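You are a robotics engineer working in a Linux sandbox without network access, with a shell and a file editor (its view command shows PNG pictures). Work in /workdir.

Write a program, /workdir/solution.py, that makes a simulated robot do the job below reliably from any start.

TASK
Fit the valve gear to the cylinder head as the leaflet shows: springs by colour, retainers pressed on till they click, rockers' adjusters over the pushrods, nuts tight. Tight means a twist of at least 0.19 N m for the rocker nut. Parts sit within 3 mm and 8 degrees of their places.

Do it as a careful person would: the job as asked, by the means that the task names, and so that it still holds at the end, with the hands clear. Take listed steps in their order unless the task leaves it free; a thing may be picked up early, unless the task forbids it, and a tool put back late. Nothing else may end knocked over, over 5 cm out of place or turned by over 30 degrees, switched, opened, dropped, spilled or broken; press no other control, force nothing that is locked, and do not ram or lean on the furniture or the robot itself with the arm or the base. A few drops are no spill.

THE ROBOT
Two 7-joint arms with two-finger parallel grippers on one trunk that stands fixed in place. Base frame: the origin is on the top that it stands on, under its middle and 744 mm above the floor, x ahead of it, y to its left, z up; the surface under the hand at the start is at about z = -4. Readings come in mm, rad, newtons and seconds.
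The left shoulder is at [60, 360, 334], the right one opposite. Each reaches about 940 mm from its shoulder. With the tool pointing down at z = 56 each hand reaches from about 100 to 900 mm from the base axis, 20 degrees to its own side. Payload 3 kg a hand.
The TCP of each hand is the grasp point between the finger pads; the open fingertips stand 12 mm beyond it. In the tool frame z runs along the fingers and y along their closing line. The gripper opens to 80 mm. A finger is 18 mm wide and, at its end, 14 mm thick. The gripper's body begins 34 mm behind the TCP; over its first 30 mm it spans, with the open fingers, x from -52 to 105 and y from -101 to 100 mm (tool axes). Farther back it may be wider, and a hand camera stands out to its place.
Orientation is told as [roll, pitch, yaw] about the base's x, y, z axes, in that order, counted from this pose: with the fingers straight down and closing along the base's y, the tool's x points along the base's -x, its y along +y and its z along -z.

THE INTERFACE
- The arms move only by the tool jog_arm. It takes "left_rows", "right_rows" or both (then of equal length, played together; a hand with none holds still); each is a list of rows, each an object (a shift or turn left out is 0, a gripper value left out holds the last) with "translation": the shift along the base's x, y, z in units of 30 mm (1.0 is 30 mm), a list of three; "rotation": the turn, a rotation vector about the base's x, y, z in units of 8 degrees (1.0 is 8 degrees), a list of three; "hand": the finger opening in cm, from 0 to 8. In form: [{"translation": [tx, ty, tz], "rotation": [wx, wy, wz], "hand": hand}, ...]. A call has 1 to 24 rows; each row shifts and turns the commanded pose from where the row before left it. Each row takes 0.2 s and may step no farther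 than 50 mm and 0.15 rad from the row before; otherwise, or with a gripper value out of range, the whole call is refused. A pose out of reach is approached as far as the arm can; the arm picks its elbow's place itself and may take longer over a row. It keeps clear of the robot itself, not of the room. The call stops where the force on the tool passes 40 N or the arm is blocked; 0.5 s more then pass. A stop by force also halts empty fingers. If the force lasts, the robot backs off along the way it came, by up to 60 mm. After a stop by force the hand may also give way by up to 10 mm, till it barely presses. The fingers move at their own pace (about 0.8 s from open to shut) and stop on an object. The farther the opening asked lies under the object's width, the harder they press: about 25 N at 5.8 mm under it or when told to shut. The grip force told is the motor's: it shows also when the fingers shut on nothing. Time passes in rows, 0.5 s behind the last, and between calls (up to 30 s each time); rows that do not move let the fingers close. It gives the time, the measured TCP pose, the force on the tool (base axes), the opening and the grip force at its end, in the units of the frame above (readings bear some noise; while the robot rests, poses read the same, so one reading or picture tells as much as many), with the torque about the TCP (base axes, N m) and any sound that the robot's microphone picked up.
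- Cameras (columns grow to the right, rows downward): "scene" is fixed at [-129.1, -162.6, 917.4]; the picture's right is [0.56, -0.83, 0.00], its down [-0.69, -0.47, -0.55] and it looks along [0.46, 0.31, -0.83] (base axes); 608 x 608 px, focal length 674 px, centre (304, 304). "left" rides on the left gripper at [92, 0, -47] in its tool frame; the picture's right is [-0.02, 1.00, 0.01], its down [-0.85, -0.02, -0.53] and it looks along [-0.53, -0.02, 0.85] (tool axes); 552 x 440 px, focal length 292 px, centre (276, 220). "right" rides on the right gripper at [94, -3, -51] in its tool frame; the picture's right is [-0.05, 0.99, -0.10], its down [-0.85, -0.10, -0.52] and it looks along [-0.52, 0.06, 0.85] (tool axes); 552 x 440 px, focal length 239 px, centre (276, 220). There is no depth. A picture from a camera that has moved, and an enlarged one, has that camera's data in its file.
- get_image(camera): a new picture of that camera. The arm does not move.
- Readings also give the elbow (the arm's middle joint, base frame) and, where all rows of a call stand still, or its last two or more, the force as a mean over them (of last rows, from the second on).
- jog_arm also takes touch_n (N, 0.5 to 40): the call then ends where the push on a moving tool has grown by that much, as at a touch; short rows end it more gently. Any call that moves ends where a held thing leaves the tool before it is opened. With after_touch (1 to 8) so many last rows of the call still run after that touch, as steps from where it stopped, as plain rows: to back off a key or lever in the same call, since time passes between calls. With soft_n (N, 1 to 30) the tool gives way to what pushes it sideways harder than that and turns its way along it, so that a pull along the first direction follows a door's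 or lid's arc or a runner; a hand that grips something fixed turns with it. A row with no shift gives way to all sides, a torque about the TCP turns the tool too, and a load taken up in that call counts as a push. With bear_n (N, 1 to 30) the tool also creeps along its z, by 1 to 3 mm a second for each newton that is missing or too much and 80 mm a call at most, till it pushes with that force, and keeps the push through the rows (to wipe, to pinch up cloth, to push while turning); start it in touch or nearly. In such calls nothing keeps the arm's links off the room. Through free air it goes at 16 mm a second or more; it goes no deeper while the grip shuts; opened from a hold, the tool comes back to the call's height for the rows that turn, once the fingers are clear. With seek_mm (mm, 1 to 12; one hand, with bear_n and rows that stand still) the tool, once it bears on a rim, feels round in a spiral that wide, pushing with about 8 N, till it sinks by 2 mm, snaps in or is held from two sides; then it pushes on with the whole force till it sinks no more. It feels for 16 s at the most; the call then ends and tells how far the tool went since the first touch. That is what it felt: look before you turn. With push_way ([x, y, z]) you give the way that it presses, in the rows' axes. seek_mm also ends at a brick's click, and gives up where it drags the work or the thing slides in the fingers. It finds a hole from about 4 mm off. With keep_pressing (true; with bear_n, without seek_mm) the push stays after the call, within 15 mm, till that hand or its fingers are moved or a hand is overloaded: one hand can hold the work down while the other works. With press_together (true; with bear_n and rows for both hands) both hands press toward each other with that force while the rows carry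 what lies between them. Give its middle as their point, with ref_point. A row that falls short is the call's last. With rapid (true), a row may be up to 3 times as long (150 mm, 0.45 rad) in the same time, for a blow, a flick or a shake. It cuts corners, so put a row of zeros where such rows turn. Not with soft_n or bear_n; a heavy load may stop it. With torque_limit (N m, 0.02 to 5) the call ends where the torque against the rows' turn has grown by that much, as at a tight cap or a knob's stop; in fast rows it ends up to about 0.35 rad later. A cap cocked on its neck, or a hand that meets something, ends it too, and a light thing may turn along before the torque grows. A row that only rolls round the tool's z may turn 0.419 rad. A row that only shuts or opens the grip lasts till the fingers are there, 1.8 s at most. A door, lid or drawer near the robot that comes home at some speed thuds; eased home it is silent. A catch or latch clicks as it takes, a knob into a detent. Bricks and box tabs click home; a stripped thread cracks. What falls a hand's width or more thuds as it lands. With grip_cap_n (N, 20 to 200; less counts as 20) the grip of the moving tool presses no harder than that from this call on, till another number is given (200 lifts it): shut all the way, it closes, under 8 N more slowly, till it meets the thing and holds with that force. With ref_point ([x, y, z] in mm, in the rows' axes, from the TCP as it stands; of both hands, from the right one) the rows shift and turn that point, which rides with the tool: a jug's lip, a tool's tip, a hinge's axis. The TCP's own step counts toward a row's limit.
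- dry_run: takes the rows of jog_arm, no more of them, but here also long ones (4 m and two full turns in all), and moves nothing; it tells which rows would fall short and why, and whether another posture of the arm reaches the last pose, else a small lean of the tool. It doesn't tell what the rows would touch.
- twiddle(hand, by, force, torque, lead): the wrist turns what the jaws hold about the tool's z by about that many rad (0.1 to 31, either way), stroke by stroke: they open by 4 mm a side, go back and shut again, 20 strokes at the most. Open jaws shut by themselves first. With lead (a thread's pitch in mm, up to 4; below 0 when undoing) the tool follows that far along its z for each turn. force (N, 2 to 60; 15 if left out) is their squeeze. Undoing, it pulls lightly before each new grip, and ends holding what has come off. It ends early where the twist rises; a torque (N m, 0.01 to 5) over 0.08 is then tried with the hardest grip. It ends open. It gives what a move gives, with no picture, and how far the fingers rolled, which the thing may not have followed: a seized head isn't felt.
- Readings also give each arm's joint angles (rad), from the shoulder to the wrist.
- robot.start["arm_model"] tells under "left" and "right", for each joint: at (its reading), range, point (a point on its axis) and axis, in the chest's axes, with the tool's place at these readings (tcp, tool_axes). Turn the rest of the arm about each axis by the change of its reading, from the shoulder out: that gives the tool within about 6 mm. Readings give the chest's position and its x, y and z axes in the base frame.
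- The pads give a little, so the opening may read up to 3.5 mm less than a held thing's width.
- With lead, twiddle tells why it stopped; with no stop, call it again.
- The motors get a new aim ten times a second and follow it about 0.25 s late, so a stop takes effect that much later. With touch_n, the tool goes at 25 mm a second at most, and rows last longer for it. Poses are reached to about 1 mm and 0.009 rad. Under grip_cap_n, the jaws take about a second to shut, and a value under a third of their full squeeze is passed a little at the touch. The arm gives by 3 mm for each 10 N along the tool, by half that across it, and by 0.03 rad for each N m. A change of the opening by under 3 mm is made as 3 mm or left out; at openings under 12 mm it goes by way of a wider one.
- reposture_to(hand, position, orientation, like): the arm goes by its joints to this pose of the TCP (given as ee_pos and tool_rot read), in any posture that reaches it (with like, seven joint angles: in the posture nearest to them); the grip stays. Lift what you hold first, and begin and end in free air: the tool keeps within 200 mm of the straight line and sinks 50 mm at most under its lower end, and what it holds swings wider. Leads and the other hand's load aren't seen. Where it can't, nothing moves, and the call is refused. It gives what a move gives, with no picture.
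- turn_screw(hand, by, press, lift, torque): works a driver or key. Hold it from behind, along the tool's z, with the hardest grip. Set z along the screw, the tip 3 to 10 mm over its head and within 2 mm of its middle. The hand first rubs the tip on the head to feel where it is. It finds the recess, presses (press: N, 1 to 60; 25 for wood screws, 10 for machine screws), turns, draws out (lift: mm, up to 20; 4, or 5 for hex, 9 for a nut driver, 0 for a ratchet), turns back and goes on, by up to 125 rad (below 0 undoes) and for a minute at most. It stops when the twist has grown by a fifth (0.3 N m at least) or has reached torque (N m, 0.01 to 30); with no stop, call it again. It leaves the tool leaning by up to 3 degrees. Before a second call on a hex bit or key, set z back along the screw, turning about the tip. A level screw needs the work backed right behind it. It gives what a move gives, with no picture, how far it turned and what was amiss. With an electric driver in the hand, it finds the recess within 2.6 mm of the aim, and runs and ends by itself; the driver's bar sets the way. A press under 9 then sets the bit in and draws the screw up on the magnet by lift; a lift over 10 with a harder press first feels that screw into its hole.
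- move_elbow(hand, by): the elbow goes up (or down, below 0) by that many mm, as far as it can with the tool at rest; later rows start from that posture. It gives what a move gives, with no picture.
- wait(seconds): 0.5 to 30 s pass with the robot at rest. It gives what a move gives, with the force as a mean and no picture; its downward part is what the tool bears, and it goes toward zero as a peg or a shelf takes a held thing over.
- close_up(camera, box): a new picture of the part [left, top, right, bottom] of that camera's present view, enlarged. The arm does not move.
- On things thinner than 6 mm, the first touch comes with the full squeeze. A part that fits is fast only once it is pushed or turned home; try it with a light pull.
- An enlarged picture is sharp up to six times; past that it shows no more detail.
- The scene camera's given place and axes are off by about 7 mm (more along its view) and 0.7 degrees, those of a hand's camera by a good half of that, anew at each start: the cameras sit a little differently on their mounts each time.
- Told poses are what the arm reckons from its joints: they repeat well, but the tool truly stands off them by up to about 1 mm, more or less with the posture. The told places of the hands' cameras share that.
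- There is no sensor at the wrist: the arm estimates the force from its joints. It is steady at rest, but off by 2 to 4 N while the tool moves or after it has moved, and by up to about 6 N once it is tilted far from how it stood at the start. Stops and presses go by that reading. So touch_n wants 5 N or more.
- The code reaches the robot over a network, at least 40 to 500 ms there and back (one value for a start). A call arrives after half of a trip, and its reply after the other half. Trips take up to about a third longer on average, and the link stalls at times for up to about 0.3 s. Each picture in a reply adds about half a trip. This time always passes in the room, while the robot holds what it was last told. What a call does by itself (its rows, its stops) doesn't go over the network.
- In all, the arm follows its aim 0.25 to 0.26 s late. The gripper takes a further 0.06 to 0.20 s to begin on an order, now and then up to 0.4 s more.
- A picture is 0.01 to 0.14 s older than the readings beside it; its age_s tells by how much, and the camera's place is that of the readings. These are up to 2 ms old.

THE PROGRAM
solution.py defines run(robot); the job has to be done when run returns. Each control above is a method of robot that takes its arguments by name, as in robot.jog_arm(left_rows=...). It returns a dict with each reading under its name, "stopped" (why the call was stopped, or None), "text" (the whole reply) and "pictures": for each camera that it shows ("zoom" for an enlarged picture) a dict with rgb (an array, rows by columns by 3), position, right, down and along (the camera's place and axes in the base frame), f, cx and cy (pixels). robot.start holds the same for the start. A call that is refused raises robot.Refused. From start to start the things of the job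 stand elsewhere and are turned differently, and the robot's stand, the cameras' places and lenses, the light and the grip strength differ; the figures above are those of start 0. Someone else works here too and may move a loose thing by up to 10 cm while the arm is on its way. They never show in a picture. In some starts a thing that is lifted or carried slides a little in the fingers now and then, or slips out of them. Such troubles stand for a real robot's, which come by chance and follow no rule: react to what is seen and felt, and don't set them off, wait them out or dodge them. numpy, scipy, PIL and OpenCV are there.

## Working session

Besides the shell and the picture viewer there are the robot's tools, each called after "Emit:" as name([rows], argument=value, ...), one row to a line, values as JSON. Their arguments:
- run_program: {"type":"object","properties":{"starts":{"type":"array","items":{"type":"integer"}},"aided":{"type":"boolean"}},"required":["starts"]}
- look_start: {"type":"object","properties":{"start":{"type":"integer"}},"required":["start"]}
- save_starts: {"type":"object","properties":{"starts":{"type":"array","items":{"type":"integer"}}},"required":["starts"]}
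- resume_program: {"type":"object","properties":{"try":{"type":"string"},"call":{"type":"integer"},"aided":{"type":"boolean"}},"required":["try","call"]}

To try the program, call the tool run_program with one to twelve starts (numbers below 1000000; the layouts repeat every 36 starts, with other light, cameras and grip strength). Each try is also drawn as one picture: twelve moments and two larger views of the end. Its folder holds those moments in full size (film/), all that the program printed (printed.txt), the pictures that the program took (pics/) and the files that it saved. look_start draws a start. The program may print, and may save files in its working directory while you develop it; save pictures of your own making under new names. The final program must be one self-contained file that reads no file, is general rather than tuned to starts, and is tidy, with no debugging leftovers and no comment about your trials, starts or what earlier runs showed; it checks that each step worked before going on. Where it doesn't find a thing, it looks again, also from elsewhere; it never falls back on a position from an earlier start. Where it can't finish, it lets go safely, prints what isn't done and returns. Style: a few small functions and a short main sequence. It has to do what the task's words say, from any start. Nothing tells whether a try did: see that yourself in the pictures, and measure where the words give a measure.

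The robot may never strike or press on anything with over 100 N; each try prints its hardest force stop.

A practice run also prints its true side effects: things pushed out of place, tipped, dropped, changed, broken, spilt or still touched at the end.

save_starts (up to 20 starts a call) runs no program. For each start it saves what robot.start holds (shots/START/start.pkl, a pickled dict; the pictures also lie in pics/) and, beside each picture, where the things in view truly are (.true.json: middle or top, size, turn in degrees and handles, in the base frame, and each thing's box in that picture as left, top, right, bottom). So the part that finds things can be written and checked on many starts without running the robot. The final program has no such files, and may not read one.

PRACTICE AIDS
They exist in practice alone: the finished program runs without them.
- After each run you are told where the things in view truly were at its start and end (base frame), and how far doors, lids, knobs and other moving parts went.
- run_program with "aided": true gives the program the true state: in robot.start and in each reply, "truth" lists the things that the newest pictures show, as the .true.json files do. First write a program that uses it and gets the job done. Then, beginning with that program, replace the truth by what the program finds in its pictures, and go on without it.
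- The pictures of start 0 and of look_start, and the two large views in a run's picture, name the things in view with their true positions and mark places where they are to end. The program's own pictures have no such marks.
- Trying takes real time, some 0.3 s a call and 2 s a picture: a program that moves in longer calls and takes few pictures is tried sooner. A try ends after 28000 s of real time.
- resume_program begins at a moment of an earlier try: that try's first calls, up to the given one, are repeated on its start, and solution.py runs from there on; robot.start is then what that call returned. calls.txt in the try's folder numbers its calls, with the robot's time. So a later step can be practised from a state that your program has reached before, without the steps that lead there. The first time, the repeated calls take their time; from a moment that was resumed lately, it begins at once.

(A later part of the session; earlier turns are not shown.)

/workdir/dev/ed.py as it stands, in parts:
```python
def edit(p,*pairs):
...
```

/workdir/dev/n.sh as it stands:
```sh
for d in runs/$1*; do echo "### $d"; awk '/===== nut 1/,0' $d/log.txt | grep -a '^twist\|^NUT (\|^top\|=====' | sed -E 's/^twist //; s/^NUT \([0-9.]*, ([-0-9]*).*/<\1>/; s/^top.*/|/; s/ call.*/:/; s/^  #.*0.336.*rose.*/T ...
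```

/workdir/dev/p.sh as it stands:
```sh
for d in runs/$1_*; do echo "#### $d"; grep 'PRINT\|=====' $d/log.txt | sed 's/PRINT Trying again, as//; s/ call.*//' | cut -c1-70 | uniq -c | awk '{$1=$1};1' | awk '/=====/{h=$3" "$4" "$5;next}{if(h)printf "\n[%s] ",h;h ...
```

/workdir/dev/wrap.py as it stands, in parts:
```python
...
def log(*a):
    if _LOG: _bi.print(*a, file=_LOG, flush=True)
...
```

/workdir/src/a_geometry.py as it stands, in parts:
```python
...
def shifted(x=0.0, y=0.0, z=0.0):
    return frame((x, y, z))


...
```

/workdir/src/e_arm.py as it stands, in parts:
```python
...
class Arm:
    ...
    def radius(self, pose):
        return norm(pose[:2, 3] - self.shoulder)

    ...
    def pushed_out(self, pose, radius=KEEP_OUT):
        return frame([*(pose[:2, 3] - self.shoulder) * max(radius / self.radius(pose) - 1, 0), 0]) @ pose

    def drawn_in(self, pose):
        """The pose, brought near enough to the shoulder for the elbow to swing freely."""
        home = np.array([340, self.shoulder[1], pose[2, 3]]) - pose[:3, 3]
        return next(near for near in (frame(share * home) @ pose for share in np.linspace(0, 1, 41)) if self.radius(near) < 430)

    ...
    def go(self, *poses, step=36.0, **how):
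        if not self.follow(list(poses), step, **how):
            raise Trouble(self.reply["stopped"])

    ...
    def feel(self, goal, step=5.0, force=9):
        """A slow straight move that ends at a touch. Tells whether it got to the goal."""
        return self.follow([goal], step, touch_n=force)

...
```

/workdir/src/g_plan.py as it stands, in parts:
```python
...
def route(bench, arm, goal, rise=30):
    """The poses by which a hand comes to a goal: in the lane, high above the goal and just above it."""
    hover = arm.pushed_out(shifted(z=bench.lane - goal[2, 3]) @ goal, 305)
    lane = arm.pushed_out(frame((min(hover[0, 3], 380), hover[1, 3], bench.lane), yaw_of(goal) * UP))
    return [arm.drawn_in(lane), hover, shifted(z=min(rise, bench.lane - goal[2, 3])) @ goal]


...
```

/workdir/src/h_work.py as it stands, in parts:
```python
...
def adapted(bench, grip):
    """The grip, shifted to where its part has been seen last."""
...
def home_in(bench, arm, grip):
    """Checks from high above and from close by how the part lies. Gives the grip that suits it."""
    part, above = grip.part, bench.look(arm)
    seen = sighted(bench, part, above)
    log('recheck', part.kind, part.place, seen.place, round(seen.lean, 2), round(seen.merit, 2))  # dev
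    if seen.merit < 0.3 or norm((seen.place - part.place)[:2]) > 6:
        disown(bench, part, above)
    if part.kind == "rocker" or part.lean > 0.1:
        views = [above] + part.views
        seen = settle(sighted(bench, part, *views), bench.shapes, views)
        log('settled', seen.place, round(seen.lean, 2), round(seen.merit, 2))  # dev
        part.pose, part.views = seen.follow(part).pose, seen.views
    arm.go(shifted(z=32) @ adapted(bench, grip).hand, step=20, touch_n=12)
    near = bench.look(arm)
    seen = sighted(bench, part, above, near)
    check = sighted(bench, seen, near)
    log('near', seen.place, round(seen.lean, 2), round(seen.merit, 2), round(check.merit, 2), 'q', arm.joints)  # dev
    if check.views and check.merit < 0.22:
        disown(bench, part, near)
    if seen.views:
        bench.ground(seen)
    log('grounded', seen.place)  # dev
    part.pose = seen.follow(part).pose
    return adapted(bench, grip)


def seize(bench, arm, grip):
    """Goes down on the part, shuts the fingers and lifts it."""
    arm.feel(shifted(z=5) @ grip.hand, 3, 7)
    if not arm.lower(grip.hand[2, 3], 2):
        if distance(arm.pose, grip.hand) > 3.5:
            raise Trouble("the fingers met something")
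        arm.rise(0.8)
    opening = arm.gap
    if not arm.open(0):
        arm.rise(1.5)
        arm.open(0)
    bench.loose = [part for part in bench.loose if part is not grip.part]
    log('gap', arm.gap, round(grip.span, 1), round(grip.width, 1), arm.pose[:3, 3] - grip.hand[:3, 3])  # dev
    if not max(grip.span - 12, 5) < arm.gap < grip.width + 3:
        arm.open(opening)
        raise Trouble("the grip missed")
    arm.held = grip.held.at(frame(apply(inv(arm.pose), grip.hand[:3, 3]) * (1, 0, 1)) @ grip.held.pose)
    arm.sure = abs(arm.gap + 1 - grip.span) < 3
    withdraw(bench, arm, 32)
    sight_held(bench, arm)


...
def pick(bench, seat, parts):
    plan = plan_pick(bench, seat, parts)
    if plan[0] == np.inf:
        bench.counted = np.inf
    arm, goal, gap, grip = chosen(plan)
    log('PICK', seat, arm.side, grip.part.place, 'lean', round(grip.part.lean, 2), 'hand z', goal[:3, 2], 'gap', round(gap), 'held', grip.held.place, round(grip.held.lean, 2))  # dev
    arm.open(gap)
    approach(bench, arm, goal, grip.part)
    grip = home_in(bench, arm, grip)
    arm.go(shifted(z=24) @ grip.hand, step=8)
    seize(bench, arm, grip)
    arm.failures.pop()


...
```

Emit:
run_program(starts=[46], aided=true)

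```text
start 46: the program ran to its end; ended at 39 s after 209 calls; force stops 0; side effects: none; picture: runs/043_start46/film.png
truly, at the start (base frame, mm): cylinder head middle [264.0, 85.0, 69.0], turned -88.0 degrees; red valve spring middle [268.0, 323.0, 26.0], turned 6.0 degrees; pushrod middle [384.0, 236.0, 49.0], turned 6.0 degrees; rocker arm middle [293.0, -161.0, 20.0], turned 8.0 degrees; blue valve spring middle [291.0, 383.0, 26.0], turned 97.0 degrees; pushrod middle [371.0, 287.0, 49.0], turned 138.0 degrees; rocker arm middle [152.0, -2.0, 10.0], turned 147.0 degrees; blue valve spring middle [294.0, 454.0, 26.0], turned 67.0 degrees; pushrod middle [358.0, 338.0, 49.0], turned -81.0 degrees; rocker arm middle [369.0, -162.0, 20.0], turned -173.0 degrees; red valve spring middle [277.0, 254.0, 26.0], turned 4.0 degrees; pushrod middle [344.0, 388.0, 49.0], turned 150.0 degrees; rocker arm middle [324.0, -305.0, 11.0], turned 16.0 degrees; rocker nut middle [197.0, -113.0, 18.0], turned -1.0 degrees; spring retainer middle [174.0, 390.0, 13.0], turned 153.0 degrees; rocker nut middle [248.0, -130.0, 18.0], turned 13.0 degrees
truly, at the end (base frame, mm): cylinder head middle [264.0, 85.0, 69.0], turned -88.0 degrees; red valve spring middle [268.0, 323.0, 26.0], turned 6.0 degrees; pushrod middle [384.0, 236.0, 49.0], turned 6.0 degrees; rocker arm middle [293.0, -161.0, 20.0], turned 8.0 degrees; blue valve spring middle [291.0, 383.0, 26.0], turned 97.0 degrees; rocker arm middle [152.0, -2.0, 10.0], turned 147.0 degrees; rocker arm middle [369.0, -162.0, 20.0], turned -173.0 degrees; red valve spring middle [277.0, 254.0, 26.0], turned 4.0 degrees; rocker arm middle [324.0, -305.0, 11.0], turned 16.0 degrees; rocker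 nut middle [197.0, -113.0, 18.0], turned -1.0 degrees; spring retainer middle [174.0, 390.0, 13.0], turned 153.0 degrees; rocker nut middle [248.0, -130.0, 18.0], turned 13.0 degrees; spring retainer middle [232.0, 301.0, 13.0], turned -85.0 degrees; rocker nut middle [220.0, -190.0, 18.0], turned 8.0 degrees; spring retainer middle [177.0, 300.0, 13.0], turned -103.0 degrees; rocker nut middle [227.0, -306.0, 9.0], turned 2.0 degrees
0.36 0.7 up30 23:4.0B up15 23:8.0B direct 2:8.0B tool30 3:15.0B tool60 3:15.0B out 3:12.0B | near only 2:8.0B 2:4.0B 2:4.0B 2:4.0B
0.36 0.8 up30 23:4.0BA up15 2:5.0BA direct ok tool30 ok tool60 ok out ok | near only 2:5.0B 2:4.0B 2:4.0B 2:9.0
0.36 0.86 up30 23:4.0BA up15 2:5.0BA direct ok tool30 ok tool60 ok out ok | near only 2:5.0B 2:4.0B 2:4.0B 2:4.0B
0.36 0.95 up30 23:4.0BA up15 23:5.0BA direct ok tool30 ok tool60 ok out ok | near only 2:5.0B 2:4.0B 2:4.0B 2:4.0B
0.36 1.05 up30 3:32.0BA up15 23:3.0BA direct ok tool30 ok tool60 ok out ok | near only 2:3.0B ok ok ok
0.1 0.7 up30 3:30.0B up15 23:15.0B direct 2:16.0B tool30 3:20.0B tool60 3:20.0B out 3:24.0B | near only 2:15.0B ok ok ok
0.1 0.8 up30 3:25.0B up15 23:3.0B direct ok tool30 3:4.0B tool60 3:4.0B out 3:4.0B | near only 2:3.0B ok ok ok
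0.1 0.86 up30 ok up15 ok direct ok tool30 ok tool60 ok out ok | near only ok ok ok ok
0.1 0.95 up30 ok up15 ok direct ok tool30 ok tool60 ok out ok | near only ok ok ok ok
0.1 1.05 up30 ok up15 ok direct ok tool30 ok tool60 ok out ok | near only ok ok ok ok
0.62 0.7 up30 23:37.0B up15 23:38.0B direct 2:54.0 tool30 3:32.0B tool60 3:33.0B out 23:17.0B | near only 2:38.0B 2:37.0B 2:35.0B 2:34.0B
0.62 0.8 up30 23:29.0B up15 23:32.0B direct 2:33.0B tool30 3:23.0B tool60 3:23.0B out 23:10.0B | near only 2:32.0B 2:29.0B 2:32.0 2:39.0
0.62 0.86 up30 23:26.0B up15 23:27.0B direct 2:28.0B tool30 3:19.0B tool60 3:19.0B out 23:6.0B | near only 2:27.0B 2:26.0B 2:25.0B 2:24.0B
0.62 0.95 up30 23:20.0B up15 23:21.0B direct 2:23.0B tool30 3:13.0B tool60 3:13.0B out 3:32.0B | near only 2:21.0B 2:20.0B 2:20.0B 2:19.0B
0.62 1.05 up30 23:15.0B up15 23:15.0B direct 2:15.0B tool30 3:7.0B tool60 3:9.0B out 3:22.0B | near only 2:15.0B 2:15.0B 2:14.0B 2:13.0B
-0.16 0.7 up30 23:6.0 up15 23:17.0B direct 2:19.0B tool30 3:20.0B tool60 3:20.0B out 3:28.0B | near only 2:17.0B ok ok ok
-0.16 0.8 up30 3:25.0B up15 23:3.0B direct ok tool30 ok tool60 ok out 3:4.0B | near only 2:3.0B ok ok ok
-0.16 0.86 up30 ok up15 ok direct ok tool30 ok tool60 ok out ok | near only ok ok ok ok
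-0.16 0.95 up30 ok up15 ok direct ok tool30 ok tool60 ok out ok | near only ok ok ok ok
-0.16 1.05 up30 ok up15 ok direct ok tool30 ok tool60 ok out ok | near only ok ok ok ok
```

```bash
cd /workdir/dev; python3 - <<'E'
from ed import edit
edit('e_arm.py',('''    def drawn_in(self, pose):''','''    def above(self, pose, rise):
        """The pose, raised. Close to the arm's foot the way up leans away from it."""
        return self.pushed_out(shifted(z=rise) @ pose, min(self.radius(pose) + 0.33 * rise, 160))

    def drawn_in(self, pose):'''))
edit('g_plan.py',("shifted(z=min(rise, bench.lane - goal[2, 3])) @ goal]","arm.above(goal, min(rise, bench.lane - goal[2, 3]))]"))
edit('h_work.py',("arm.go(shifted(z=32) @ adapted(bench, grip).hand,","arm.go(arm.above(adapted(bench, grip).hand, 32),"),
("arm.feel(shifted(z=5) @ grip.hand, 3, 7)","arm.feel(arm.above(grip.hand, 5), 3, 7)"),
("arm.go(shifted(z=24) @ grip.hand, step=8)","arm.go(arm.above(grip.hand, 24), step=8)"))
E
cd ..; python3 dev/mk.py; awk '/===== nut 4/,0' runs/041_start36/log.txt | grep -av '^  #\|^head\|^held\|^twist\|^NUT' | cut -c1-170 | head -90
```

```text
LINT name nut_yaw
LINT global grind_tight nut_yaw
LINT global tighten nut_yaw
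===== nut 4 call 1513 t 3031.2
ranked 24.7
PICK nut 4 right [ 162.38 -457.72    6.63] lean 1.46 hand z [-0.03 -0.72  0.7 ] gap 36 held [ -3.41   0.   -10.36] 0.66
     TRUE ([302.0, 177.0, 113.0], -115.0, 0)
recheck nut [ 162.38 -457.72    6.63] [ 162.34 -458.71    6.29] 1.52 0.26
found nut [ 109.61 -464.78    7.37] 0.61
PRINT Trying again, as the part was not where it had been seen.
ranked 63.2
PICK nut 4 right [ 109.61 -464.78    7.37] lean 1.35 hand z [ 0.02 -0.79  0.61] gap 36 held [ 1.51  0.   -6.03] 2.26
     TRUE ([302.0, 177.0, 113.0], -115.0, 0)
recheck nut [ 109.61 -464.78    7.37] [ 109.54 -465.58    6.51] 1.31 0.18
found nut [ 335.3  -207.06    7.24] 0.43
PRINT Trying again, as the part was not where it had been seen.
ranked 38.6
PICK nut 4 left [ 335.3  -207.06    7.24] lean 1.48 hand z [-0.11 -0.1   0.99] gap 36 held [ 5.37  0.   -7.32] 1.33
     TRUE ([302.0, 177.0, 113.0], -115.0, 0)
recheck nut [ 335.3  -207.06    7.24] [ 335.86 -205.9     7.61] 1.45 0.02
PRINT Trying again, as the part was not where it had been seen.
     TRUE ([302.0, 177.0, 113.0], -115.0, 0)
found nut [639.67  -0.39   7.36] 0.72
ranked inf
PRINT Trying again, as no free way was found.
     TRUE ([302.0, 177.0, 113.0], -115.0, 0)
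found nut [ 198.63 -209.9     3.27] 0.64
stock ['red spring', 'blue spring', 'blue spring', 'red spring'] 
   nut [ 198.63 -209.9     3.27] lean 0.00 merit 0.64
ranked 10.6
PICK nut 4 left [ 198.63 -209.9     3.27] lean 0.0 hand z [0. 0. 1.] gap 35 held [  0.    -0.   -11.53] 0.0
     TRUE ([302.0, 177.0, 113.0], -115.0, 0)
recheck nut [ 198.63 -209.9     3.27] [ 198.59 -212.2     1.71] 0.0 0.72
     TRUE ([302.0, 177.0, 113.0], -115.0, 0)
near [ 198.37 -211.63    3.22] 0.0 0.58 0.54 q [ 1.24  0.58  0.09  2.06 -0.1   0.5  -0.41]
grounded [ 198.39 -211.58    3.27]
gap 22.0 23.5 23.5 [0.01 0.08 0.59]
     TRUE ([302.0, 177.0, 113.0], -115.0, 0)
ranked 6.9
INSERT nut 4 left [298.78 127.92 123.29]
     TRUE ([302.0, 177.0, 113.0], -115.0, 0)
     TRUE ([302.0, 177.0, 113.0], -115.0, 0)
short [0.34 0.26 5.84]
     TRUE ([302.0, 177.0, 113.0], -115.0, 0)
miss [0.54 0.27 5.69] q [ 0.56 -0.2   0.25  2.94  0.06  0.38  1.22]
     TRUE ([302.0, 177.0, 113.0], -115.0, 0)
confirm nut 4 [ 0.24 -0.03 -0.43] [ 0. -0.  1.] 0.6
top [ 0.25  0.31 -0.05]
cpu 317.803015749
```

Emit:
run_program(starts=[46,52,63,49,65,39,50,53], aided=true)

```text
start 46: the program ran to its end; ended at 836 s after 442 calls; force stops 0; side effects: none; picture: runs/044_start46/film.png
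truly, at the start (base frame, mm): cylinder head middle [264.0, 85.0, 69.0], turned -88.0 degrees; red valve spring middle [268.0, 323.0, 26.0], turned 6.0 degrees; pushrod middle [384.0, 236.0, 49.0], turned 6.0 degrees; rocker arm middle [293.0, -161.0, 20.0], turned 8.0 degrees; blue valve spring middle [291.0, 383.0, 26.0], turned 97.0 degrees; pushrod middle [371.0, 287.0, 49.0], turned 138.0 degrees; rocker arm middle [152.0, -2.0, 10.0], turned 147.0 degrees; blue valve spring middle [294.0, 454.0, 26.0], turned 67.0 degrees; pushrod middle [358.0, 338.0, 49.0], turned -81.0 degrees; rocker arm middle [369.0, -162.0, 20.0], turned -173.0 degrees; red valve spring middle [277.0, 254.0, 26.0], turned 4.0 degrees; pushrod middle [344.0, 388.0, 49.0], turned 150.0 degrees; rocker arm middle [324.0, -305.0, 11.0], turned 16.0 degrees; rocker nut middle [197.0, -113.0, 18.0], turned -1.0 degrees; spring retainer middle [174.0, 390.0, 13.0], turned 153.0 degrees; rocker nut middle [248.0, -130.0, 18.0], turned 13.0 degrees
truly, at the end (base frame, mm): cylinder head middle [264.0, 85.0, 69.0], turned -88.0 degrees; red valve spring middle [226.0, 165.0, 74.0], turned -36.0 degrees; pushrod middle [384.0, 236.0, 49.0], turned 6.0 degrees; rocker arm middle [293.0, -161.0, 20.0], turned 8.0 degrees; blue valve spring middle [312.0, 354.0, 21.0], turned -179.0 degrees; pushrod middle [371.0, 287.0, 49.0], turned 138.0 degrees; rocker arm middle [152.0, -2.0, 10.0], turned 148.0 degrees; blue valve spring middle [227.0, 112.0, 74.0], turned -169.0 degrees; pushrod middle [358.0, 338.0, 49.0], turned -81.0 degrees; rocker arm middle [369.0, -162.0, 20.0], turned -173.0 degrees; red valve spring middle [277.0, 254.0, 26.0], turned 4.0 degrees; pushrod middle [344.0, 388.0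, 49.0], turned 150.0 degrees; rocker arm middle [324.0, -305.0, 11.0], turned 16.0 degrees; rocker nut middle [197.0, -113.0, 18.0], turned -1.0 degrees; spring retainer middle [174.0, 390.0, 13.0], turned 153.0 degrees; rocker nut middle [248.0, -130.0, 18.0], turned 13.0 degrees
CRASH RuntimeError: dev cap: Trying again, as no free way was found.

start 52: the program ran to its end; ended at 2256 s after 1122 calls; force stops 1, the hardest at 40 N; side effects: none; picture: runs/044_start52/film.png
truly, at the start (base frame, mm): cylinder head middle [315.0, 89.0, 60.0], turned -85.0 degrees; red valve spring middle [373.0, 292.0, 21.0], turned 163.0 degrees; pushrod middle [423.0, 301.0, 42.0], turned -29.0 degrees; rocker arm middle [196.0, -263.0, 4.0], turned 3.0 degrees; blue valve spring middle [338.0, 338.0, 21.0], turned 63.0 degrees; pushrod middle [430.0, 348.0, 42.0], turned 83.0 degrees; rocker arm middle [427.0, -75.0, 16.0], turned -44.0 degrees; blue valve spring middle [371.0, 374.0, 21.0], turned 23.0 degrees; pushrod middle [438.0, 394.0, 42.0], turned 178.0 degrees; rocker arm middle [503.0, -204.0, 3.0], turned 66.0 degrees; red valve spring middle [317.0, 419.0, 21.0], turned 11.0 degrees; pushrod middle [445.0, 440.0, 42.0], turned 166.0 degrees; rocker arm middle [338.0, -270.0, 16.0], turned 51.0 degrees; rocker nut middle [271.0, -72.0, 14.0], turned -96.0 degrees; spring retainer middle [269.0, 373.0, 9.0], turned 45.0 degrees; rocker nut middle [224.0, -108.0, 14.0], turned -121.0 degrees
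truly, at the end (base frame, mm): cylinder head middle [317.0, 88.0, 60.0], turned -85.0 degrees; red valve spring middle [279.0, 158.0, 64.0], turned 135.0 degrees; pushrod middle [343.0, 114.0, 59.0], turned -151.0 degrees; rocker arm middle [318.0, 63.0, 96.0], turned -86.0 degrees; blue valve spring middle [283.0, 109.0, 64.0], turned 41.0 degrees; pushrod middle [339.0, 163.0, 59.0], turned -16.0 degrees; rocker arm middle [314.0, 111.0, 96.0], turned -86.0 degrees; blue valve spring middle [287.0, 61.0, 64.0], turned 23.0 degrees; pushrod middle [347.0, 65.0, 59.0], turned 86.0 degrees; rocker arm middle [321.0, 14.0, 96.0], turned -86.0 degrees; red valve spring middle [291.0, 12.0, 64.0], turned 23.0 degrees; pushrod middle [351.0, 17.0, 59.0], turned 21.0 degrees; rocker arm middle [310.0, 160.0, 96.0], turned -85.0 degrees; spring retainer middle [291.0, 12.0, 85.0], turned -36.0 degrees; rocker nut middle [309.0, 160.0, 111.0], turned 54.0 degrees; spring retainer middle [287.0, 61.0, 85.0], turned 18.0 degrees

start 63: the program ran to its end; ended at 2400 s after 1155 calls; force stops 0; side effects: none; picture: runs/044_start63/film.png
truly, at the start (base frame, mm): cylinder head middle [309.0, -80.0, 69.0], turned -85.0 degrees; red valve spring middle [341.0, 143.0, 25.0], turned -112.0 degrees; pushrod middle [378.0, 294.0, 48.0], turned 152.0 degrees; rocker arm middle [175.0, -52.0, 8.0], turned -159.0 degrees; blue valve spring middle [338.0, 185.0, 25.0], turned 88.0 degrees; pushrod middle [387.0, 241.0, 48.0], turned -11.0 degrees; rocker arm middle [212.0, -377.0, 9.0], turned -146.0 degrees; blue valve spring middle [310.0, 303.0, 25.0], turned -137.0 degrees; pushrod middle [396.0, 188.0, 48.0], turned -91.0 degrees; rocker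 arm middle [514.0, -376.0, 14.0], turned 100.0 degrees; red valve spring middle [335.0, 87.0, 25.0], turned 86.0 degrees; pushrod middle [404.0, 135.0, 48.0], turned -7.0 degrees; rocker arm middle [419.0, -148.0, 19.0], turned 160.0 degrees; spring retainer middle [178.0, 287.0, 11.0], turned 7.0 degrees; rocker nut middle [260.0, -285.0, 16.0], turned 96.0 degrees; spring retainer middle [226.0, 207.0, 11.0], turned 24.0 degrees
truly, at the end (base frame, mm): cylinder head middle [309.0, -80.0, 69.0], turned -85.0 degrees; red valve spring middle [281.0, -167.0, 74.0], turned -130.0 degrees; pushrod middle [349.0, -161.0, 68.0], turned 34.0 degrees; rocker arm middle [301.0, 3.0, 111.0], turned -85.0 degrees; blue valve spring middle [276.0, -111.0, 74.0], turned -11.0 degrees; pushrod middle [344.0, -105.0, 68.0], turned -121.0 degrees; rocker arm middle [309.0, -108.0, 111.0], turned -85.0 degrees; blue valve spring middle [270.0, -55.0, 74.0], turned -150.0 degrees; pushrod middle [339.0, -50.0, 68.0], turned 165.0 degrees; rocker arm middle [314.0, -164.0, 111.0], turned -85.0 degrees; red valve spring middle [265.0, 0.0, 74.0], turned 165.0 degrees; pushrod middle [334.0, 6.0, 68.0], turned -104.0 degrees; rocker arm middle [305.0, -52.0, 111.0], turned -85.0 degrees; spring retainer middle [280.0, -167.0, 98.0], turned -37.0 degrees; rocker nut middle [305.0, -52.0, 128.0], turned 19.0 degrees; spring retainer middle [266.0, 0.0, 98.0], turned -94.0 degrees

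start 49: the program ran to its end; ended at 3143 s after 1468 calls; force stops 0; side effects: none; picture: runs/044_start49/film.png
truly, at the start (base frame, mm): cylinder head middle [254.0, 143.0, 63.0], turned -77.0 degrees; red valve spring middle [275.0, 487.0, 22.0], turned -154.0 degrees; pushrod middle [379.0, 332.0, 44.0], turned 61.0 degrees; rocker arm middle [165.0, -269.0, 1.0], turned -141.0 degrees; blue valve spring middle [293.0, 392.0, 22.0], turned 102.0 degrees; pushrod middle [364.0, 380.0, 44.0], turned 173.0 degrees; rocker arm middle [465.0, -90.0, 6.0], turned 81.0 degrees; blue valve spring middle [363.0, 249.0, 22.0], turned 137.0 degrees; pushrod middle [349.0, 428.0, 44.0], turned 62.0 degrees; rocker arm middle [436.0, -199.0, 16.0], turned -139.0 degrees; red valve spring middle [247.0, 435.0, 22.0], turned 128.0 degrees; pushrod middle [333.0, 476.0, 44.0], turned -134.0 degrees; rocker arm middle [348.0, -214.0, 16.0], turned -28.0 degrees; spring retainer middle [163.0, 473.0, 9.0], turned 114.0 degrees; rocker nut middle [226.0, -21.0, 14.0], turned -9.0 degrees; spring retainer middle [188.0, 419.0, 9.0], turned 81.0 degrees
truly, at the end (base frame, mm): cylinder head middle [255.0, 144.0, 63.0], turned -77.0 degrees; red valve spring middle [239.0, 60.0, 68.0], turned 152.0 degrees; pushrod middle [302.0, 74.0, 62.0], turned -65.0 degrees; rocker arm middle [270.0, 67.0, 103.0], turned -77.0 degrees; blue valve spring middle [227.0, 111.0, 68.0], turned -37.0 degrees; pushrod middle [268.0, 228.0, 62.0], turned -133.0 degrees; rocker arm middle [259.0, 118.0, 103.0], turned -77.0 degrees; blue valve spring middle [215.0, 162.0, 68.0], turned 19.0 degrees; pushrod middle [290.0, 125.0, 62.0], turned -119.0 degrees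; rocker arm middle [235.0, 220.0, 103.0], turned -77.0 degrees; red valve spring middle [204.0, 213.0, 68.0], turned -88.0 degrees; pushrod middle [279.0, 176.0, 62.0], turned -52.0 degrees; rocker arm middle [246.0, 169.0, 103.0], turned -77.0 degrees; spring retainer middle [204.0, 213.0, 90.0], turned -147.0 degrees; rocker nut middle [247.0, 169.0, 119.0], turned 129.0 degrees; spring retainer middle [216.0, 162.0, 90.0], turned -119.0 degrees

start 65: the program ran to its end; ended at 2582 s after 1266 calls; force stops 1, the hardest at 97 N; side effects: none; picture: runs/044_start65/film.png
truly, at the start (base frame, mm): cylinder head middle [333.0, -63.0, 61.0], turned 15.0 degrees; red valve spring middle [342.0, 215.0, 21.0], turned -159.0 degrees; pushrod middle [397.0, 312.0, 42.0], turned 108.0 degrees; rocker arm middle [459.0, -331.0, 16.0], turned -3.0 degrees; blue valve spring middle [335.0, 305.0, 21.0], turned -79.0 degrees; pushrod middle [391.0, 264.0, 42.0], turned 123.0 degrees; rocker arm middle [211.0, -384.0, 7.0], turned -81.0 degrees; blue valve spring middle [327.0, 258.0, 21.0], turned 71.0 degrees; pushrod middle [385.0, 216.0, 42.0], turned -18.0 degrees; rocker arm middle [331.0, -388.0, 16.0], turned 8.0 degrees; red valve spring middle [335.0, 146.0, 21.0], turned 48.0 degrees; pushrod middle [379.0, 168.0, 42.0], turned 53.0 degrees; rocker arm middle [211.0, -293.0, 5.0], turned 9.0 degrees; spring retainer middle [263.0, 354.0, 9.0], turned 79.0 degrees; rocker nut middle [242.0, -195.0, 13.0], turned 60.0 degrees; spring retainer middle [174.0, 280.0, 9.0], turned -27.0 degrees
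truly, at the end (base frame, mm): cylinder head middle [335.0, -66.0, 61.0], turned 15.0 degrees; red valve spring middle [417.0, -78.0, 66.0], turned -43.0 degrees; pushrod middle [352.0, -31.0, 60.0], turned 116.0 degrees; rocker arm middle [263.0, -88.0, 99.0], turned 14.0 degrees; blue valve spring middle [320.0, -104.0, 66.0], turned -168.0 degrees; pushrod middle [401.0, -18.0, 60.0], turned 109.0 degrees; rocker arm middle [360.0, -62.0, 99.0], turned 15.0 degrees; blue valve spring middle [368.0, -91.0, 66.0], turned -158.0 degrees; pushrod middle [303.0, -44.0, 60.0], turned -24.0 degrees; rocker arm middle [311.0, -74.0, 99.0], turned 15.0 degrees; red valve spring middle [271.0, -117.0, 66.0], turned 99.0 degrees; pushrod middle [255.0, -57.0, 60.0], turned 53.0 degrees; rocker arm middle [409.0, -49.0, 99.0], turned 15.0 degrees; spring retainer middle [368.0, -91.0, 87.0], turned 50.0 degrees; rocker nut middle [360.0, -61.0, 114.0], turned 57.0 degrees; spring retainer middle [416.0, -78.0, 87.0], turned -86.0 degrees

start 39: the program ran to its end; ended at 2827 s after 1186 calls; force stops 2, the hardest at 59 N; side effects: none; picture: runs/044_start39/film.png
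truly, at the start (base frame, mm): cylinder head middle [284.0, 94.0, 67.0], turned -26.0 degrees; red valve spring middle [386.0, 333.0, 27.0], turned 30.0 degrees; pushrod middle [421.0, 279.0, 48.0], turned -139.0 degrees; rocker arm middle [430.0, -205.0, 10.0], turned 13.0 degrees; blue valve spring middle [376.0, 371.0, 27.0], turned 153.0 degrees; pushrod middle [437.0, 326.0, 48.0], turned 5.0 degrees; rocker arm middle [144.0, -17.0, 11.0], turned -97.0 degrees; blue valve spring middle [344.0, 266.0, 27.0], turned -74.0 degrees; pushrod middle [452.0, 373.0, 48.0], turned 52.0 degrees; rocker arm middle [340.0, -93.0, 21.0], turned 51.0 degrees; red valve spring middle [373.0, 407.0, 27.0], turned 171.0 degrees; pushrod middle [468.0, 420.0, 48.0], turned -132.0 degrees; rocker arm middle [317.0, -317.0, 11.0], turned 145.0 degrees; spring retainer middle [285.0, 487.0, 10.0], turned -9.0 degrees; rocker nut middle [176.0, -95.0, 19.0], turned 73.0 degrees; spring retainer middle [318.0, 432.0, 14.0], turned -110.0 degrees
truly, at the end (base frame, mm): cylinder head middle [287.0, 92.0, 67.0], turned -26.0 degrees; red valve spring middle [203.0, 96.0, 72.0], turned 128.0 degrees; pushrod middle [230.0, 153.0, 66.0], turned 12.0 degrees; rocker arm middle [308.0, 79.0, 106.0], turned -26.0 degrees; blue valve spring middle [295.0, 52.0, 72.0], turned 62.0 degrees; pushrod middle [277.0, 131.0, 66.0], turned -17.0 degrees; rocker arm middle [263.0, 103.0, 106.0], turned -26.0 degrees; blue valve spring middle [248.0, 74.0, 72.0], turned -69.0 degrees; pushrod middle [323.0, 109.0, 66.0], turned 23.0 degrees; rocker arm middle [216.0, 124.0, 106.0], turned -26.0 degrees; red valve spring middle [341.0, 29.0, 72.0], turned 58.0 degrees; pushrod middle [369.0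, 86.0, 66.0], turned 147.0 degrees; rocker arm middle [355.0, 57.0, 106.0], turned -26.0 degrees; spring retainer middle [295.0, 51.0, 94.0], turned 138.0 degrees; rocker nut middle [309.0, 80.0, 122.0], turned -89.0 degrees; spring retainer middle [342.0, 29.0, 94.0], turned 102.0 degrees

start 50: the program ran to its end; ended at 1229 s after 620 calls; force stops 0; side effects: head board is still touched; picture: runs/044_start50/film.png
truly, at the start (base frame, mm): cylinder head middle [300.0, 138.0, 67.0], turned -101.0 degrees; red valve spring middle [385.0, 475.0, 27.0], turned 161.0 degrees; pushrod middle [458.0, 459.0, 49.0], turned -48.0 degrees; rocker arm middle [302.0, -105.0, 22.0], turned -40.0 degrees; blue valve spring middle [371.0, 301.0, 27.0], turned -23.0 degrees; pushrod middle [453.0, 411.0, 49.0], turned -38.0 degrees; rocker arm middle [221.0, -250.0, 10.0], turned -126.0 degrees; blue valve spring middle [351.0, 361.0, 27.0], turned 37.0 degrees; pushrod middle [448.0, 363.0, 49.0], turned 87.0 degrees; rocker arm middle [426.0, -169.0, 10.0], turned -180.0 degrees; red valve spring middle [384.0, 434.0, 27.0], turned 137.0 degrees; pushrod middle [443.0, 314.0, 49.0], turned -76.0 degrees; rocker arm middle [183.0, 10.0, 22.0], turned -90.0 degrees; spring retainer middle [342.0, 485.0, 15.0], turned -115.0 degrees; rocker nut middle [270.0, -43.0, 20.0], turned 57.0 degrees; spring retainer middle [250.0, 451.0, 15.0], turned 106.0 degrees
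truly, at the end (base frame, mm): cylinder head middle [300.0, 138.0, 67.0], turned -101.0 degrees; red valve spring middle [282.0, 219.0, 72.0], turned -71.0 degrees; rocker arm middle [302.0, -105.0, 22.0], turned -40.0 degrees; blue valve spring middle [272.0, 169.0, 72.0], turned -54.0 degrees; pushrod middle [453.0, 411.0, 49.0], turned -38.0 degrees; rocker arm middle [221.0, -250.0, 10.0], turned -126.0 degrees; blue valve spring middle [263.0, 120.0, 72.0], turned 26.0 degrees; pushrod middle [448.0, 363.0, 49.0], turned 87.0 degrees; rocker arm middle [426.0, -169.0, 10.0], turned -180.0 degrees; red valve spring middle [253.0, 70.0, 72.0], turned 142.0 degrees; pushrod middle [443.0, 314.0, 49.0], turned -76.0 degrees; rocker arm middle [183.0, 10.0, 22.0], turned -90.0 degrees; spring retainer middle [283.0, 219.0, 93.0], turned -107.0 degrees; rocker nut middle [270.0, -43.0, 20.0], turned 57.0 degrees; spring retainer middle [273.0, 169.0, 93.0], turned -65.0 degrees; rocker nut middle [194.0, -57.0, 20.0], turned 73.0 degrees
CRASH RuntimeError: dev cap: Trying again, as the fingers met something.

start 53: the program ran to its end; ended at 3436 s after 1554 calls; force stops 1, the hardest at 40 N; side effects: none; picture: runs/044_start53/film.png
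truly, at the start (base frame, mm): cylinder head middle [322.0, -172.0, 68.0], turned -73.0 degrees; red valve spring middle [333.0, 2.0, 28.0], turned -57.0 degrees; pushrod middle [397.0, 28.0, 49.0], turned -146.0 degrees; rocker arm middle [511.0, -507.0, 22.0], turned 50.0 degrees; blue valve spring middle [282.0, 139.0, 28.0], turned -8.0 degrees; pushrod middle [387.0, 76.0, 49.0], turned 79.0 degrees; rocker arm middle [427.0, -89.0, 22.0], turned -62.0 degrees; blue valve spring middle [346.0, 46.0, 28.0], turned -52.0 degrees; pushrod middle [376.0, 124.0, 49.0], turned 46.0 degrees; rocker arm middle [265.0, -484.0, 13.0], turned -59.0 degrees; red valve spring middle [292.0, 85.0, 28.0], turned 91.0 degrees; pushrod middle [366.0, 172.0, 49.0], turned -142.0 degrees; rocker arm middle [586.0, -526.0, 10.0], turned -45.0 degrees; spring retainer middle [147.0, 199.0, 4.0], turned -2.0 degrees; rocker nut middle [331.0, -362.0, 20.0], turned -118.0 degrees; spring retainer middle [187.0, 86.0, 16.0], turned -37.0 degrees
truly, at the end (base frame, mm): cylinder head middle [324.0, -172.0, 68.0], turned -74.0 degrees; red valve spring middle [314.0, -256.0, 73.0], turned 58.0 degrees; rocker arm middle [302.0, -99.0, 107.0], turned -74.0 degrees; blue valve spring middle [285.0, -157.0, 73.0], turned 37.0 degrees; pushrod middle [375.0, -237.0, 67.0], turned 169.0 degrees; rocker arm middle [316.0, -148.0, 107.0], turned -74.0 degrees; blue valve spring middle [300.0, -207.0, 73.0], turned -50.0 degrees; pushrod middle [332.0, -90.0, 67.0], turned -37.0 degrees; rocker arm middle [330.0, -197.0, 107.0], turned -74.0 degrees; red valve spring middle [270.0, -108.0, 73.0], turned 111.0 degrees; pushrod middle [346.0, -140.0, 67.0], turned -50.0 degrees; rocker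 arm middle [345.0, -246.0, 107.0], turned -75.0 degrees; spring retainer middle [314.0, -255.0, 95.0], turned 61.0 degrees; rocker nut middle [330.0, -197.0, 122.0], turned -28.0 degrees; spring retainer middle [300.0, -206.0, 95.0], turned 31.0 degrees; rocker nut middle [345.0, -246.0, 122.0], turned 35.0 degrees
```

```bash
cd /workdir; sh dev/p.sh 044 2>&1 | cut -c1-300; sh dev/n.sh 044 | cut -c1-120 | grep . | grep -v 'W111 *$\|W111 <[-0-9]*> *$'; for s in 52 65 39 53; do echo "## $s"; grep -an 'force on the tool\|passed\|limit of' runs/044_start$s/log.txt | cut -c1-330 | head -3; done
```

```text
#### runs/044_start39
#### runs/044_start46
[blue spring 3] 1 stopped in row 4 (left hand): the held thing left the tool; the comma 6 no free way was found. 
#### runs/044_start49
[red spring 1] 1 the part slipped out of the fingers. 1 stopped in row 5 (right hand): the held thing left the tool; the comm 
[red spring 4] 1 stopped in row 4 (right hand): the held thing left the tool; the comm 
[pushrod 1 ] 1 the part slipped out of the fingers. 
[pushrod 2 ] 1 stopped in row 6 (left hand): the held thing left the tool; the comma 
[pushrod 4 ] 1 no free way was found. 
[rocker 1 ] 1 the part slipped out of the fingers. 
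#### runs/044_start50
[red spring 1] 1 the part was not where it had been seen. 1 stopped in row 19 (right hand): the held thing left the tool; the com 
[retainer 4 ] 2 the right arm fell short. 1 the place was out of reach. 1 the part slipped out of the fingers. 6 the fingers met something. 
#### runs/044_start52
[retainer 2 ] 1 the place was out of reach. 
#### runs/044_start53
[retainer 4 ] 1 retainer 4 did not come fast. 
[pushrod 2 ] 1 the part has tilted in the fingers. 
[pushrod 4 ] 1 the part was not where it had been seen. 1 no free way was found. 
#### runs/044_start63
[rocker 1 ] 1 the fingers met something. 1 stopped in row 2 (right hand): the held thing left the tool; the comm 
[rocker 2 ] 1 the fingers met something. 
[nut 1 ] 1 the place was out of reach. 
#### runs/044_start65
[blue spring 2] 1 the part was not where it had been seen. 
[retainer 4 ] 1 the place was out of reach. 
### runs/044_start39
 nut 2: W101 | S(-0.1,-1.5) (0.6,-0.4) (-0.2,-0.4) (0.2,-0.7) (0.9,-0.6) S(0.6,-0.2) (-0.5,-0.2) (0.2,-0.8) (1.0,-0.1) S
 nut 3: <-75> W011 <-85> | S(0.7,-1.6) <-88> (0.5,-0.8) <-88> (0.9,-0.3) <-88> (-0.8,-0.6) <-89> S(0.4,-0.9) <-89> (1.5,
### runs/044_start46
### runs/044_start49
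### runs/044_start50
### runs/044_start52
 nut 4: W011 | (-0.1,-2.5) (1.6,-0.8) (-0.0,-0.9) (-0.8,-0.3) (1.7,-1.5) (2.7,-0.4) (-0.3,-0.1) (1.5,-0.8) (1.9,-0.4) (-
### runs/044_start53
 nut 1: W110 | (-3.1,0.3) (-0.1,-0.9) (-1.2,-1.4) (-1.6,-1.0) (0.1,-1.0) S(0.3,-0.3) (-0.1,-0.7) (-0.1,-0.9) (-0.2,-1.1)
 nut 4: W001 | (-1.2,-1.9) (2.3,-1.6) (-0.2,-0.2) (-0.2,-0.7) (0.8,-0.8) (0.2,0.1) (-0.1,-0.4) (2.3,-1.2) (1.6,-0.2) (-0
### runs/044_start63
### runs/044_start65
 nut 1: W110 | (-0.4,-0.1) (1.8,-2.2) (1.0,-0.7) (1.7,-0.1) (0.7,0.5) (0.2,0.4) (0.2,0.2) S(-0.9,-0.0) S(-1.5,1.1) S(-0.
 nut 3: <71> W101 <62> | (0.8,-1.6) <58> (2.5,-0.7) <57> (-0.7,-0.3) <57> (0.9,-0.1) <57> (2.9,0.0) <57> (0.2,1.1) <57> 
## 52
347:  #209 jog l t=381.4 {'touch_n': 5} [339.9, -133.4, 37.9] [0.002, 0.316, -2.091] F[0.4, -1.4, -0.4] Tz0.18 g21.1/38.7 stopped in row 10 (left hand): the force on the tool changed by as much as was asked; the commanded pose now lies on the row's line, as far along as t
463:  #278 jog r t=505.8 {'touch_n': 6} [277.8, 159.3, 97.0] [0.003, 0.007, 0.078] F[0.2, -1.0, 0.9] Tz0.14 g21.8/39.0 stopped in row 13 (right hand): the force on the tool changed by as much as was asked; the commanded pose now lies on the row's line, as far along as 
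479:  #287 jog r t=516.9 {'touch_n': 6} [278.1, 159.5, 102.1] [0.001, 0.0, 0.077] F[0.9, -0.2, 2.5] Tz0.13 g12.7/0.0 stopped in row 17 (right hand): the force on the tool changed by as much as was asked; the commanded pose now lies on the row's line, as far along as 
## 65
397:  #234 jog r t=441.3 {'touch_n': 6} [366.3, -88.3, 83.9] [0.003, -0.017, 1.836] F[-2.7, 0.9, 0.7] Tz0.06 g22.3/27.3 stopped in row 12 (right hand): the force on the tool changed by as much as was asked; the commanded pose now lies on the row's line, as far along as 
510:  #295 jog r t=556.5 {'touch_n': 6} [269.3, -114.0, 98.4] [0.002, -0.003, 1.569] F[-3.5, 0.6, 1.6] Tz0.11 g22.7/27.0 stopped in row 13 (right hand): the force on the tool changed by as much as was asked; the commanded pose now lies on the row's line, as far along as 
526:  #304 jog r t=567.2 {'touch_n': 6} [269.6, -113.9, 104.7] [0.002, 0.0, 1.574] F[-3.2, 0.2, -0.9] Tz0.1 g12.6/0.0 stopped in row 16 (right hand): the force on the tool changed by as much as was asked; the commanded pose now lies on the row's line, as far along as 
## 39
172:  #109 jog r t=259.1 {'touch_n': 6} [201.3, 99.3, 91.1] [0.003, 0.023, 1.121] F[-1.3, -1.2, 1.3] Tz0.14 g22.9/24.9 stopped in row 13 (right hand): the force on the tool changed by as much as was asked; the commanded pose now lies on the row's line, as far along as 
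229:  #140 jog r t=316.0 {'touch_n': 6} [247.1, 75.5, 91.7] [0.0, -0.005, 1.121] F[0.4, -0.6, 0.6] Tz0.12 g22.6/25.0 stopped in row 13 (right hand): the force on the tool changed by as much as was asked; the commanded pose now lies on the row's line, as far along as 
283:  #171 jog l t=382.0 {'touch_n': 5} [340.4, -186.0, 45.7] [0.0, 0.096, -2.091] F[0.4, 0.2, 1.0] Tz-0.07 g22.6/24.4 stopped in row 10 (left hand): the force on the tool changed by as much as was asked; the commanded pose now lies on the row's line, as far along as t
## 53
394:  #229 jog l t=453.8 {'touch_n': 6} [267.9, -108.1, 104.9] [0.004, 0.019, 0.032] F[-1.3, 0.1, 2.4] Tz0.06 g23.5/38.0 stopped in row 13 (left hand): the force on the tool changed by as much as was asked; the commanded pose now lies on the row's line, as far along as t
410:  #238 jog l t=466.7 {'touch_n': 6} [267.1, -108.1, 112.4] [0.003, 0.0, 0.032] F[-0.5, -0.4, 3.0] Tz-0.11 g12.6/0.0 stopped in row 16 (left hand): the force on the tool changed by as much as was asked; the commanded pose now lies on the row's line, as far along as t
412:  #239 jog l t=470.6 {'touch_n': 27} [268.1, -108.8, 111.1] [0.0, 0.0, 0.031] F[-0.3, -1.6, 3.1] Tz-0.08 g12.6/0.2 heard: snap stopped in row 16 (left hand): the force on the tool changed by as much as was asked; the commanded pose now lies on the row's line, as far along as t
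```

```bash
cd /workdir; cat > dev/f.sh <<'E'
for d in runs/$1*; do grep -an 'stopped' $d/log.txt | grep -av 'as much as was asked\|torque\|twist\|left the tool' | cut -c1-${2:-300} | sed "s|^|${d#runs/} |"; done
E
sh dev/f.sh 044; sh dev/f.sh 042;  sh dev/f.sh 041
```

```text
044_start49 1932:  #1166 jog r t=2280.5 {'bear_n': 9, 'seek_mm': 3} [235.1, 219.7, 136.4] [-0.002, -0.011, -2.393] F[0.4, 0.0, 0.6] Tz-0.03 g23.7/44.1 the right tool went since the first touch: [0.0, 0.0, 0.0] stopped in row 4 (right hand): it sank and bears again, or is held from two sides; the commanded pose 
044_start53 640:  #366 jog l t=713.0 {'touch_n': 6} [311.4, -256.2, 110.9] [0.002, -0.001, 0.03] F[-1.0, -0.3, 2.6] Tz-0.04 g12.6/0.1 stops so far: 1, the hardest at 40 N stopped in row 17 (left hand): the force on the tool passed its limit at 40 N (the readings are from after the stop); the commanded pose is n
044_start63 543:  #321 jog l t=605.9 {'bear_n': 9, 'seek_mm': 3} [275.2, -110.9, 108.1] [-0.004, 0.0, -0.168] F[-0.4, 0.8, 0.1] Tz0.23 g25.8/38.8 the left tool went since the first touch: [-0.6, -0.1, -0.6] stopped in row 4 (left hand): it sank and bears again, or is held from two sides; the commanded pose is n
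044_start65 1174:  #674 jog r t=1223.7 {'bear_n': 9, 'seek_mm': 3} [308.8, -69.4, 104.8] [0.002, 0.0, 1.836] F[0.5, -1.2, -0.7] Tz-0.08 g19.1/27.2 the right tool went since the first touch: [-1.2, 1.1, 0.0] stops so far: 1, the hardest at 97 N stopped in row 4 (right hand): the force on the tool passed its limi
042_start47 1310:  #774 jog r t=1607.1  [378.9, -195.2, 37.1] [0.003, 0.913, 2.1] F[-5.7, -0.6, 3.0] Tz0.24 g35.2/0.0 stops so far: 1, the hardest at 40 N stopped in row 1 (right hand): the force on the tool passed its limit at 40 N (the readings are from after the stop); the commanded pose is now the me
042_start64 524:  #310 jog r t=561.1 {'bear_n': 9, 'seek_mm': 3} [284.0, -1.3, 97.6] [0.0, 0.014, 3.115] F[-2.3, 0.2, 2.9] Tz0.2 g22.4/32.1 the right tool went since the first touch: [0.8, -0.2, 0.2] stopped in row 4 (right hand): it sank and bears again, or is held from two sides; the commanded pose is now the
042_start64 1013:  #591 jog r t=1051.4 {'bear_n': 9, 'seek_mm': 3} [265.6, -57.4, 107.1] [0.0, -0.005, -2.92] F[1.2, -0.1, -1.1] Tz0.12 g18.8/32.3 the right tool went since the first touch: [-0.4, -1.0, -0.3] stopped in row 4 (right hand): it sank and bears again, or is held from two sides; the commanded pose i
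041_start38 1553:  #926 jog r t=1815.9 {'bear_n': 9, 'seek_mm': 3} [286.4, 213.7, 144.8] [0.002, -0.005, -2.89] F[0.9, -0.3, 2.0] Tz-0.02 g24.3/31.2 the right tool went since the first touch: [-0.7, -0.4, -2.5] stopped in row 4 (right hand): it sank and bears again, or is held from two sides; the commanded pose
041_start41 279:  #172 jog l t=372.4 {'touch_n': 6} [312.6, 154.8, 95.5] [-0.002, 0.016, -0.218] F[1.4, -0.6, 3.9] Tz-0.07 g24.6/26.0 stops so far: 1, the hardest at 43 N stopped in row 16 (left hand): the force on the tool passed its limit at 43 N (the readings are from after the stop); the commanded pose is n
```

```bash
cd /workdir; sed -n 1158,1192p runs/044_start65/log.txt | cut -c1-420 | sed 's/the commanded pose.*//'; echo; for s in 39 52; do grep -an 'stops so far' runs/044_start$s/log.txt | cut -c1-400 | head -3; done
```

```text
  #665 jog r t=1207.3  [309.7, -70.5, 195.6] [0.0, 0.005, 1.836] F[-2.9, -0.2, -2.7] Tz0.01 g19.1/27.1
  #666 dry_run r every row is in reach
  #667 jog r t=1208.2  [309.5, -70.2, 194.7] [-0.005, 0.0, 1.838] F[-2.5, -0.2, -3.0] Tz-0.03 g19.1/27.3
  #668 get_image r
     TRUE ([310.0, -71.0, 189.0], 15.0, 0)
held [ 0.21  0.06 -8.76] [ 0. -0.  1.] [0.57 0.57]
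head [333.98 -64.24  49.08] 0.2625 0.55
  #669 jog r t=1211.2 {'touch_n': 12} [309.5, -70.6, 143.3] [-0.005, 0.0, 1.838] F[-2.6, -0.8, -2.1] Tz0.06 g19.1/26.7
  #670 get_image r
     TRUE ([310.0, -71.0, 137.0], 15.0, 0)
held [ 0.53  0.1  -9.2 ] [ 0. -0.  1.] [0.54 0.54]
head [333.81 -64.22  49.02] 0.2639 0.49
  #671 jog r t=1213.5  [310.2, -71.2, 138.0] [0.002, -0.007, 1.838] F[-1.5, -0.9, -1.5] Tz-0.02 g19.1/27.0
  #672 jog r t=1215.7 {'touch_n': 6} [309.8, -70.7, 131.2] [0.002, -0.005, 1.838] F[-3.2, 0.8, -2.5] Tz0.01 g19.1/27.0 stopped in row 8 (right hand): the force on the tool changed by as much as was asked; 
  #673 jog r t=1219.4 {'touch_n': 6} [309.7, -70.8, 112.0] [0.005, -0.002, 1.838] F[-2.9, 1.1, -1.6] Tz0.0 g19.1/27.7 stopped in row 16 (right hand): the force on the tool changed by as much as was asked; 
short [-0.06  0.47  6.39]
  #674 jog r t=1223.7 {'bear_n': 9, 'seek_mm': 3} [308.8, -69.4, 104.8] [0.002, 0.0, 1.836] F[0.5, -1.2, -0.7] Tz-0.08 g19.1/27.2 the right tool went since the first touch: [-1.2, 1.1, 0.0] stops so far: 1, the hardest at 97 N stopped in row 4 (right hand): the force on the tool passed its limit at 97 N (the readings are from after the stop); 
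  #675 jog r t=1224.5  [308.7, -69.4, 106.4] [0.002, 0.0, 1.838] F[-2.1, 0.2, -3.4] Tz0.01 g19.1/27.0 stops so far: 1, the hardest at 97 N
  #676 jog r t=1225.9 {'touch_n': 6} [309.0, -69.8, 104.8] [0.0, 0.0, 1.836] F[-1.6, -0.3, -2.9] Tz-0.08 g19.1/27.0 stops so far: 1, the hardest at 97 N stopped in row 2 (right hand): the force on the tool changed by as much as was asked; 
sought [-0.76  1.47 -0.81]
  #677 get_image r
     TRUE ([309.0, -70.0, 99.0], 15.0, 0)
held [-0.31  0.32 -8.42] [0.01 0.   1.  ] [0.51 0.51]
miss [-0.76  0.59 -0.02] q [ 0.96  0.03 -0.1   2.78  0.01  0.34 -0.98]
  #678 jog r t=1227.2  [309.0, -69.8, 104.8] [0.0, 0.0, 1.836] F[-2.4, -0.3, -2.3] Tz-0.07 g27.0/0.0 stops so far: 1, the hardest at 97 N
  #679 jog r t=1228.4  [308.5, -69.9, 126.6] [0.0, 0.0, 1.836] F[-3.1, -0.4, -2.6] Tz-0.05 g27.0/0.2 stops so far: 1, the hardest at 97 N
  #680 jog r t=1229.6  [308.7, -69.6, 154.0] [0.0, 0.0, 1.838] F[-1.8, 0.4, -0.9] Tz-0.12 g27.0/0.1 stops so far: 1, the hardest at 97 N
  #681 jog r t=1230.4  [309.7, -70.7, 154.1] [0.0, 0.0, 1.836] F[-2.7, 0.7, -0.3] Tz-0.05 g27.0/0.0 stops so far: 1, the hardest at 97 N
  #682 get_image r
     TRUE ([309.0, -70.0, 99.0], 15.0, 0)
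head [334.04 -64.12  49.06] 0.2643 0.49
confirm rocker 2 [-0.52  0.11  0.28] [-0.    0.01  1.  ] 0.62
===== rocker 3 call 682 t 1230.4
  #683 jog r t=1233.3  [309.6, -71.2, 195.6] [0.0, 0.0, 1.836] F[-3.1, 0.6, -2.2] Tz0.04 g27.0/0.1 stops so far: 1, the hardest at 97 N
  #684 jog r t=1234.1  [309.6, -71.0, 195.4] [0.0, 0.0, 1.836] F[-3.2, 0.6, -2.2] Tz0.05 g27.0/0.1 stops so far: 1, the hardest at 97 N

1503:  #914 jog l t=2083.1 {'torque_limit': 0.2672727272727273} [261.0, 103.5, 142.9] [0.002, 0.003, 0.143] F[-1.6, -0.4, 6.0] Tz-0.09 g16.8/0.0 stops so far: 1, the hardest at 42 N stopped in row 6 (left hand): the force on the tool passed its limit at 42 N (the readings are from after the stop); the commanded pose is now the mea
1504:  #915 jog l t=2084.3  [260.5, 103.9, 148.0] [0.002, 0.003, 0.143] F[-0.6, -1.5, -0.5] Tz-0.12 g17.0/0.1 stops so far: 1, the hardest at 42 N
1508:  #917 jog l t=2086.0  [260.6, 104.1, 144.8] [0.0, 0.012, 0.078] F[0.6, -0.4, 0.4] Tz0.0 g17.0/0.0 stops so far: 1, the hardest at 42 N
1773:  #1094 jog l t=2206.3 {'torque_limit': 0.2329090909090909} [322.0, 14.1, 131.4] [-0.017, 0.019, -0.416] F[-4.5, 1.9, 11.6] Tz0.28 g16.1/0.2 stops so far: 1, the hardest at 40 N stopped in row 12 (left hand): the force on the tool passed its limit at 40 N (the readings are from after the stop); the commanded pose is now the me
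1774:  #1095 jog l t=2207.2  [321.8, 14.3, 135.9] [-0.019, 0.019, -0.414] F[0.0, 0.3, -0.8] Tz0.02 g16.1/0.0 stops so far: 1, the hardest at 40 N
1778:  #1097 jog l t=2208.4  [320.2, 16.3, 133.8] [-0.024, 0.024, -0.183] F[0.2, -0.7, -1.0] Tz0.13 g16.1/0.0 stops so far: 1, the hardest at 40 N
```

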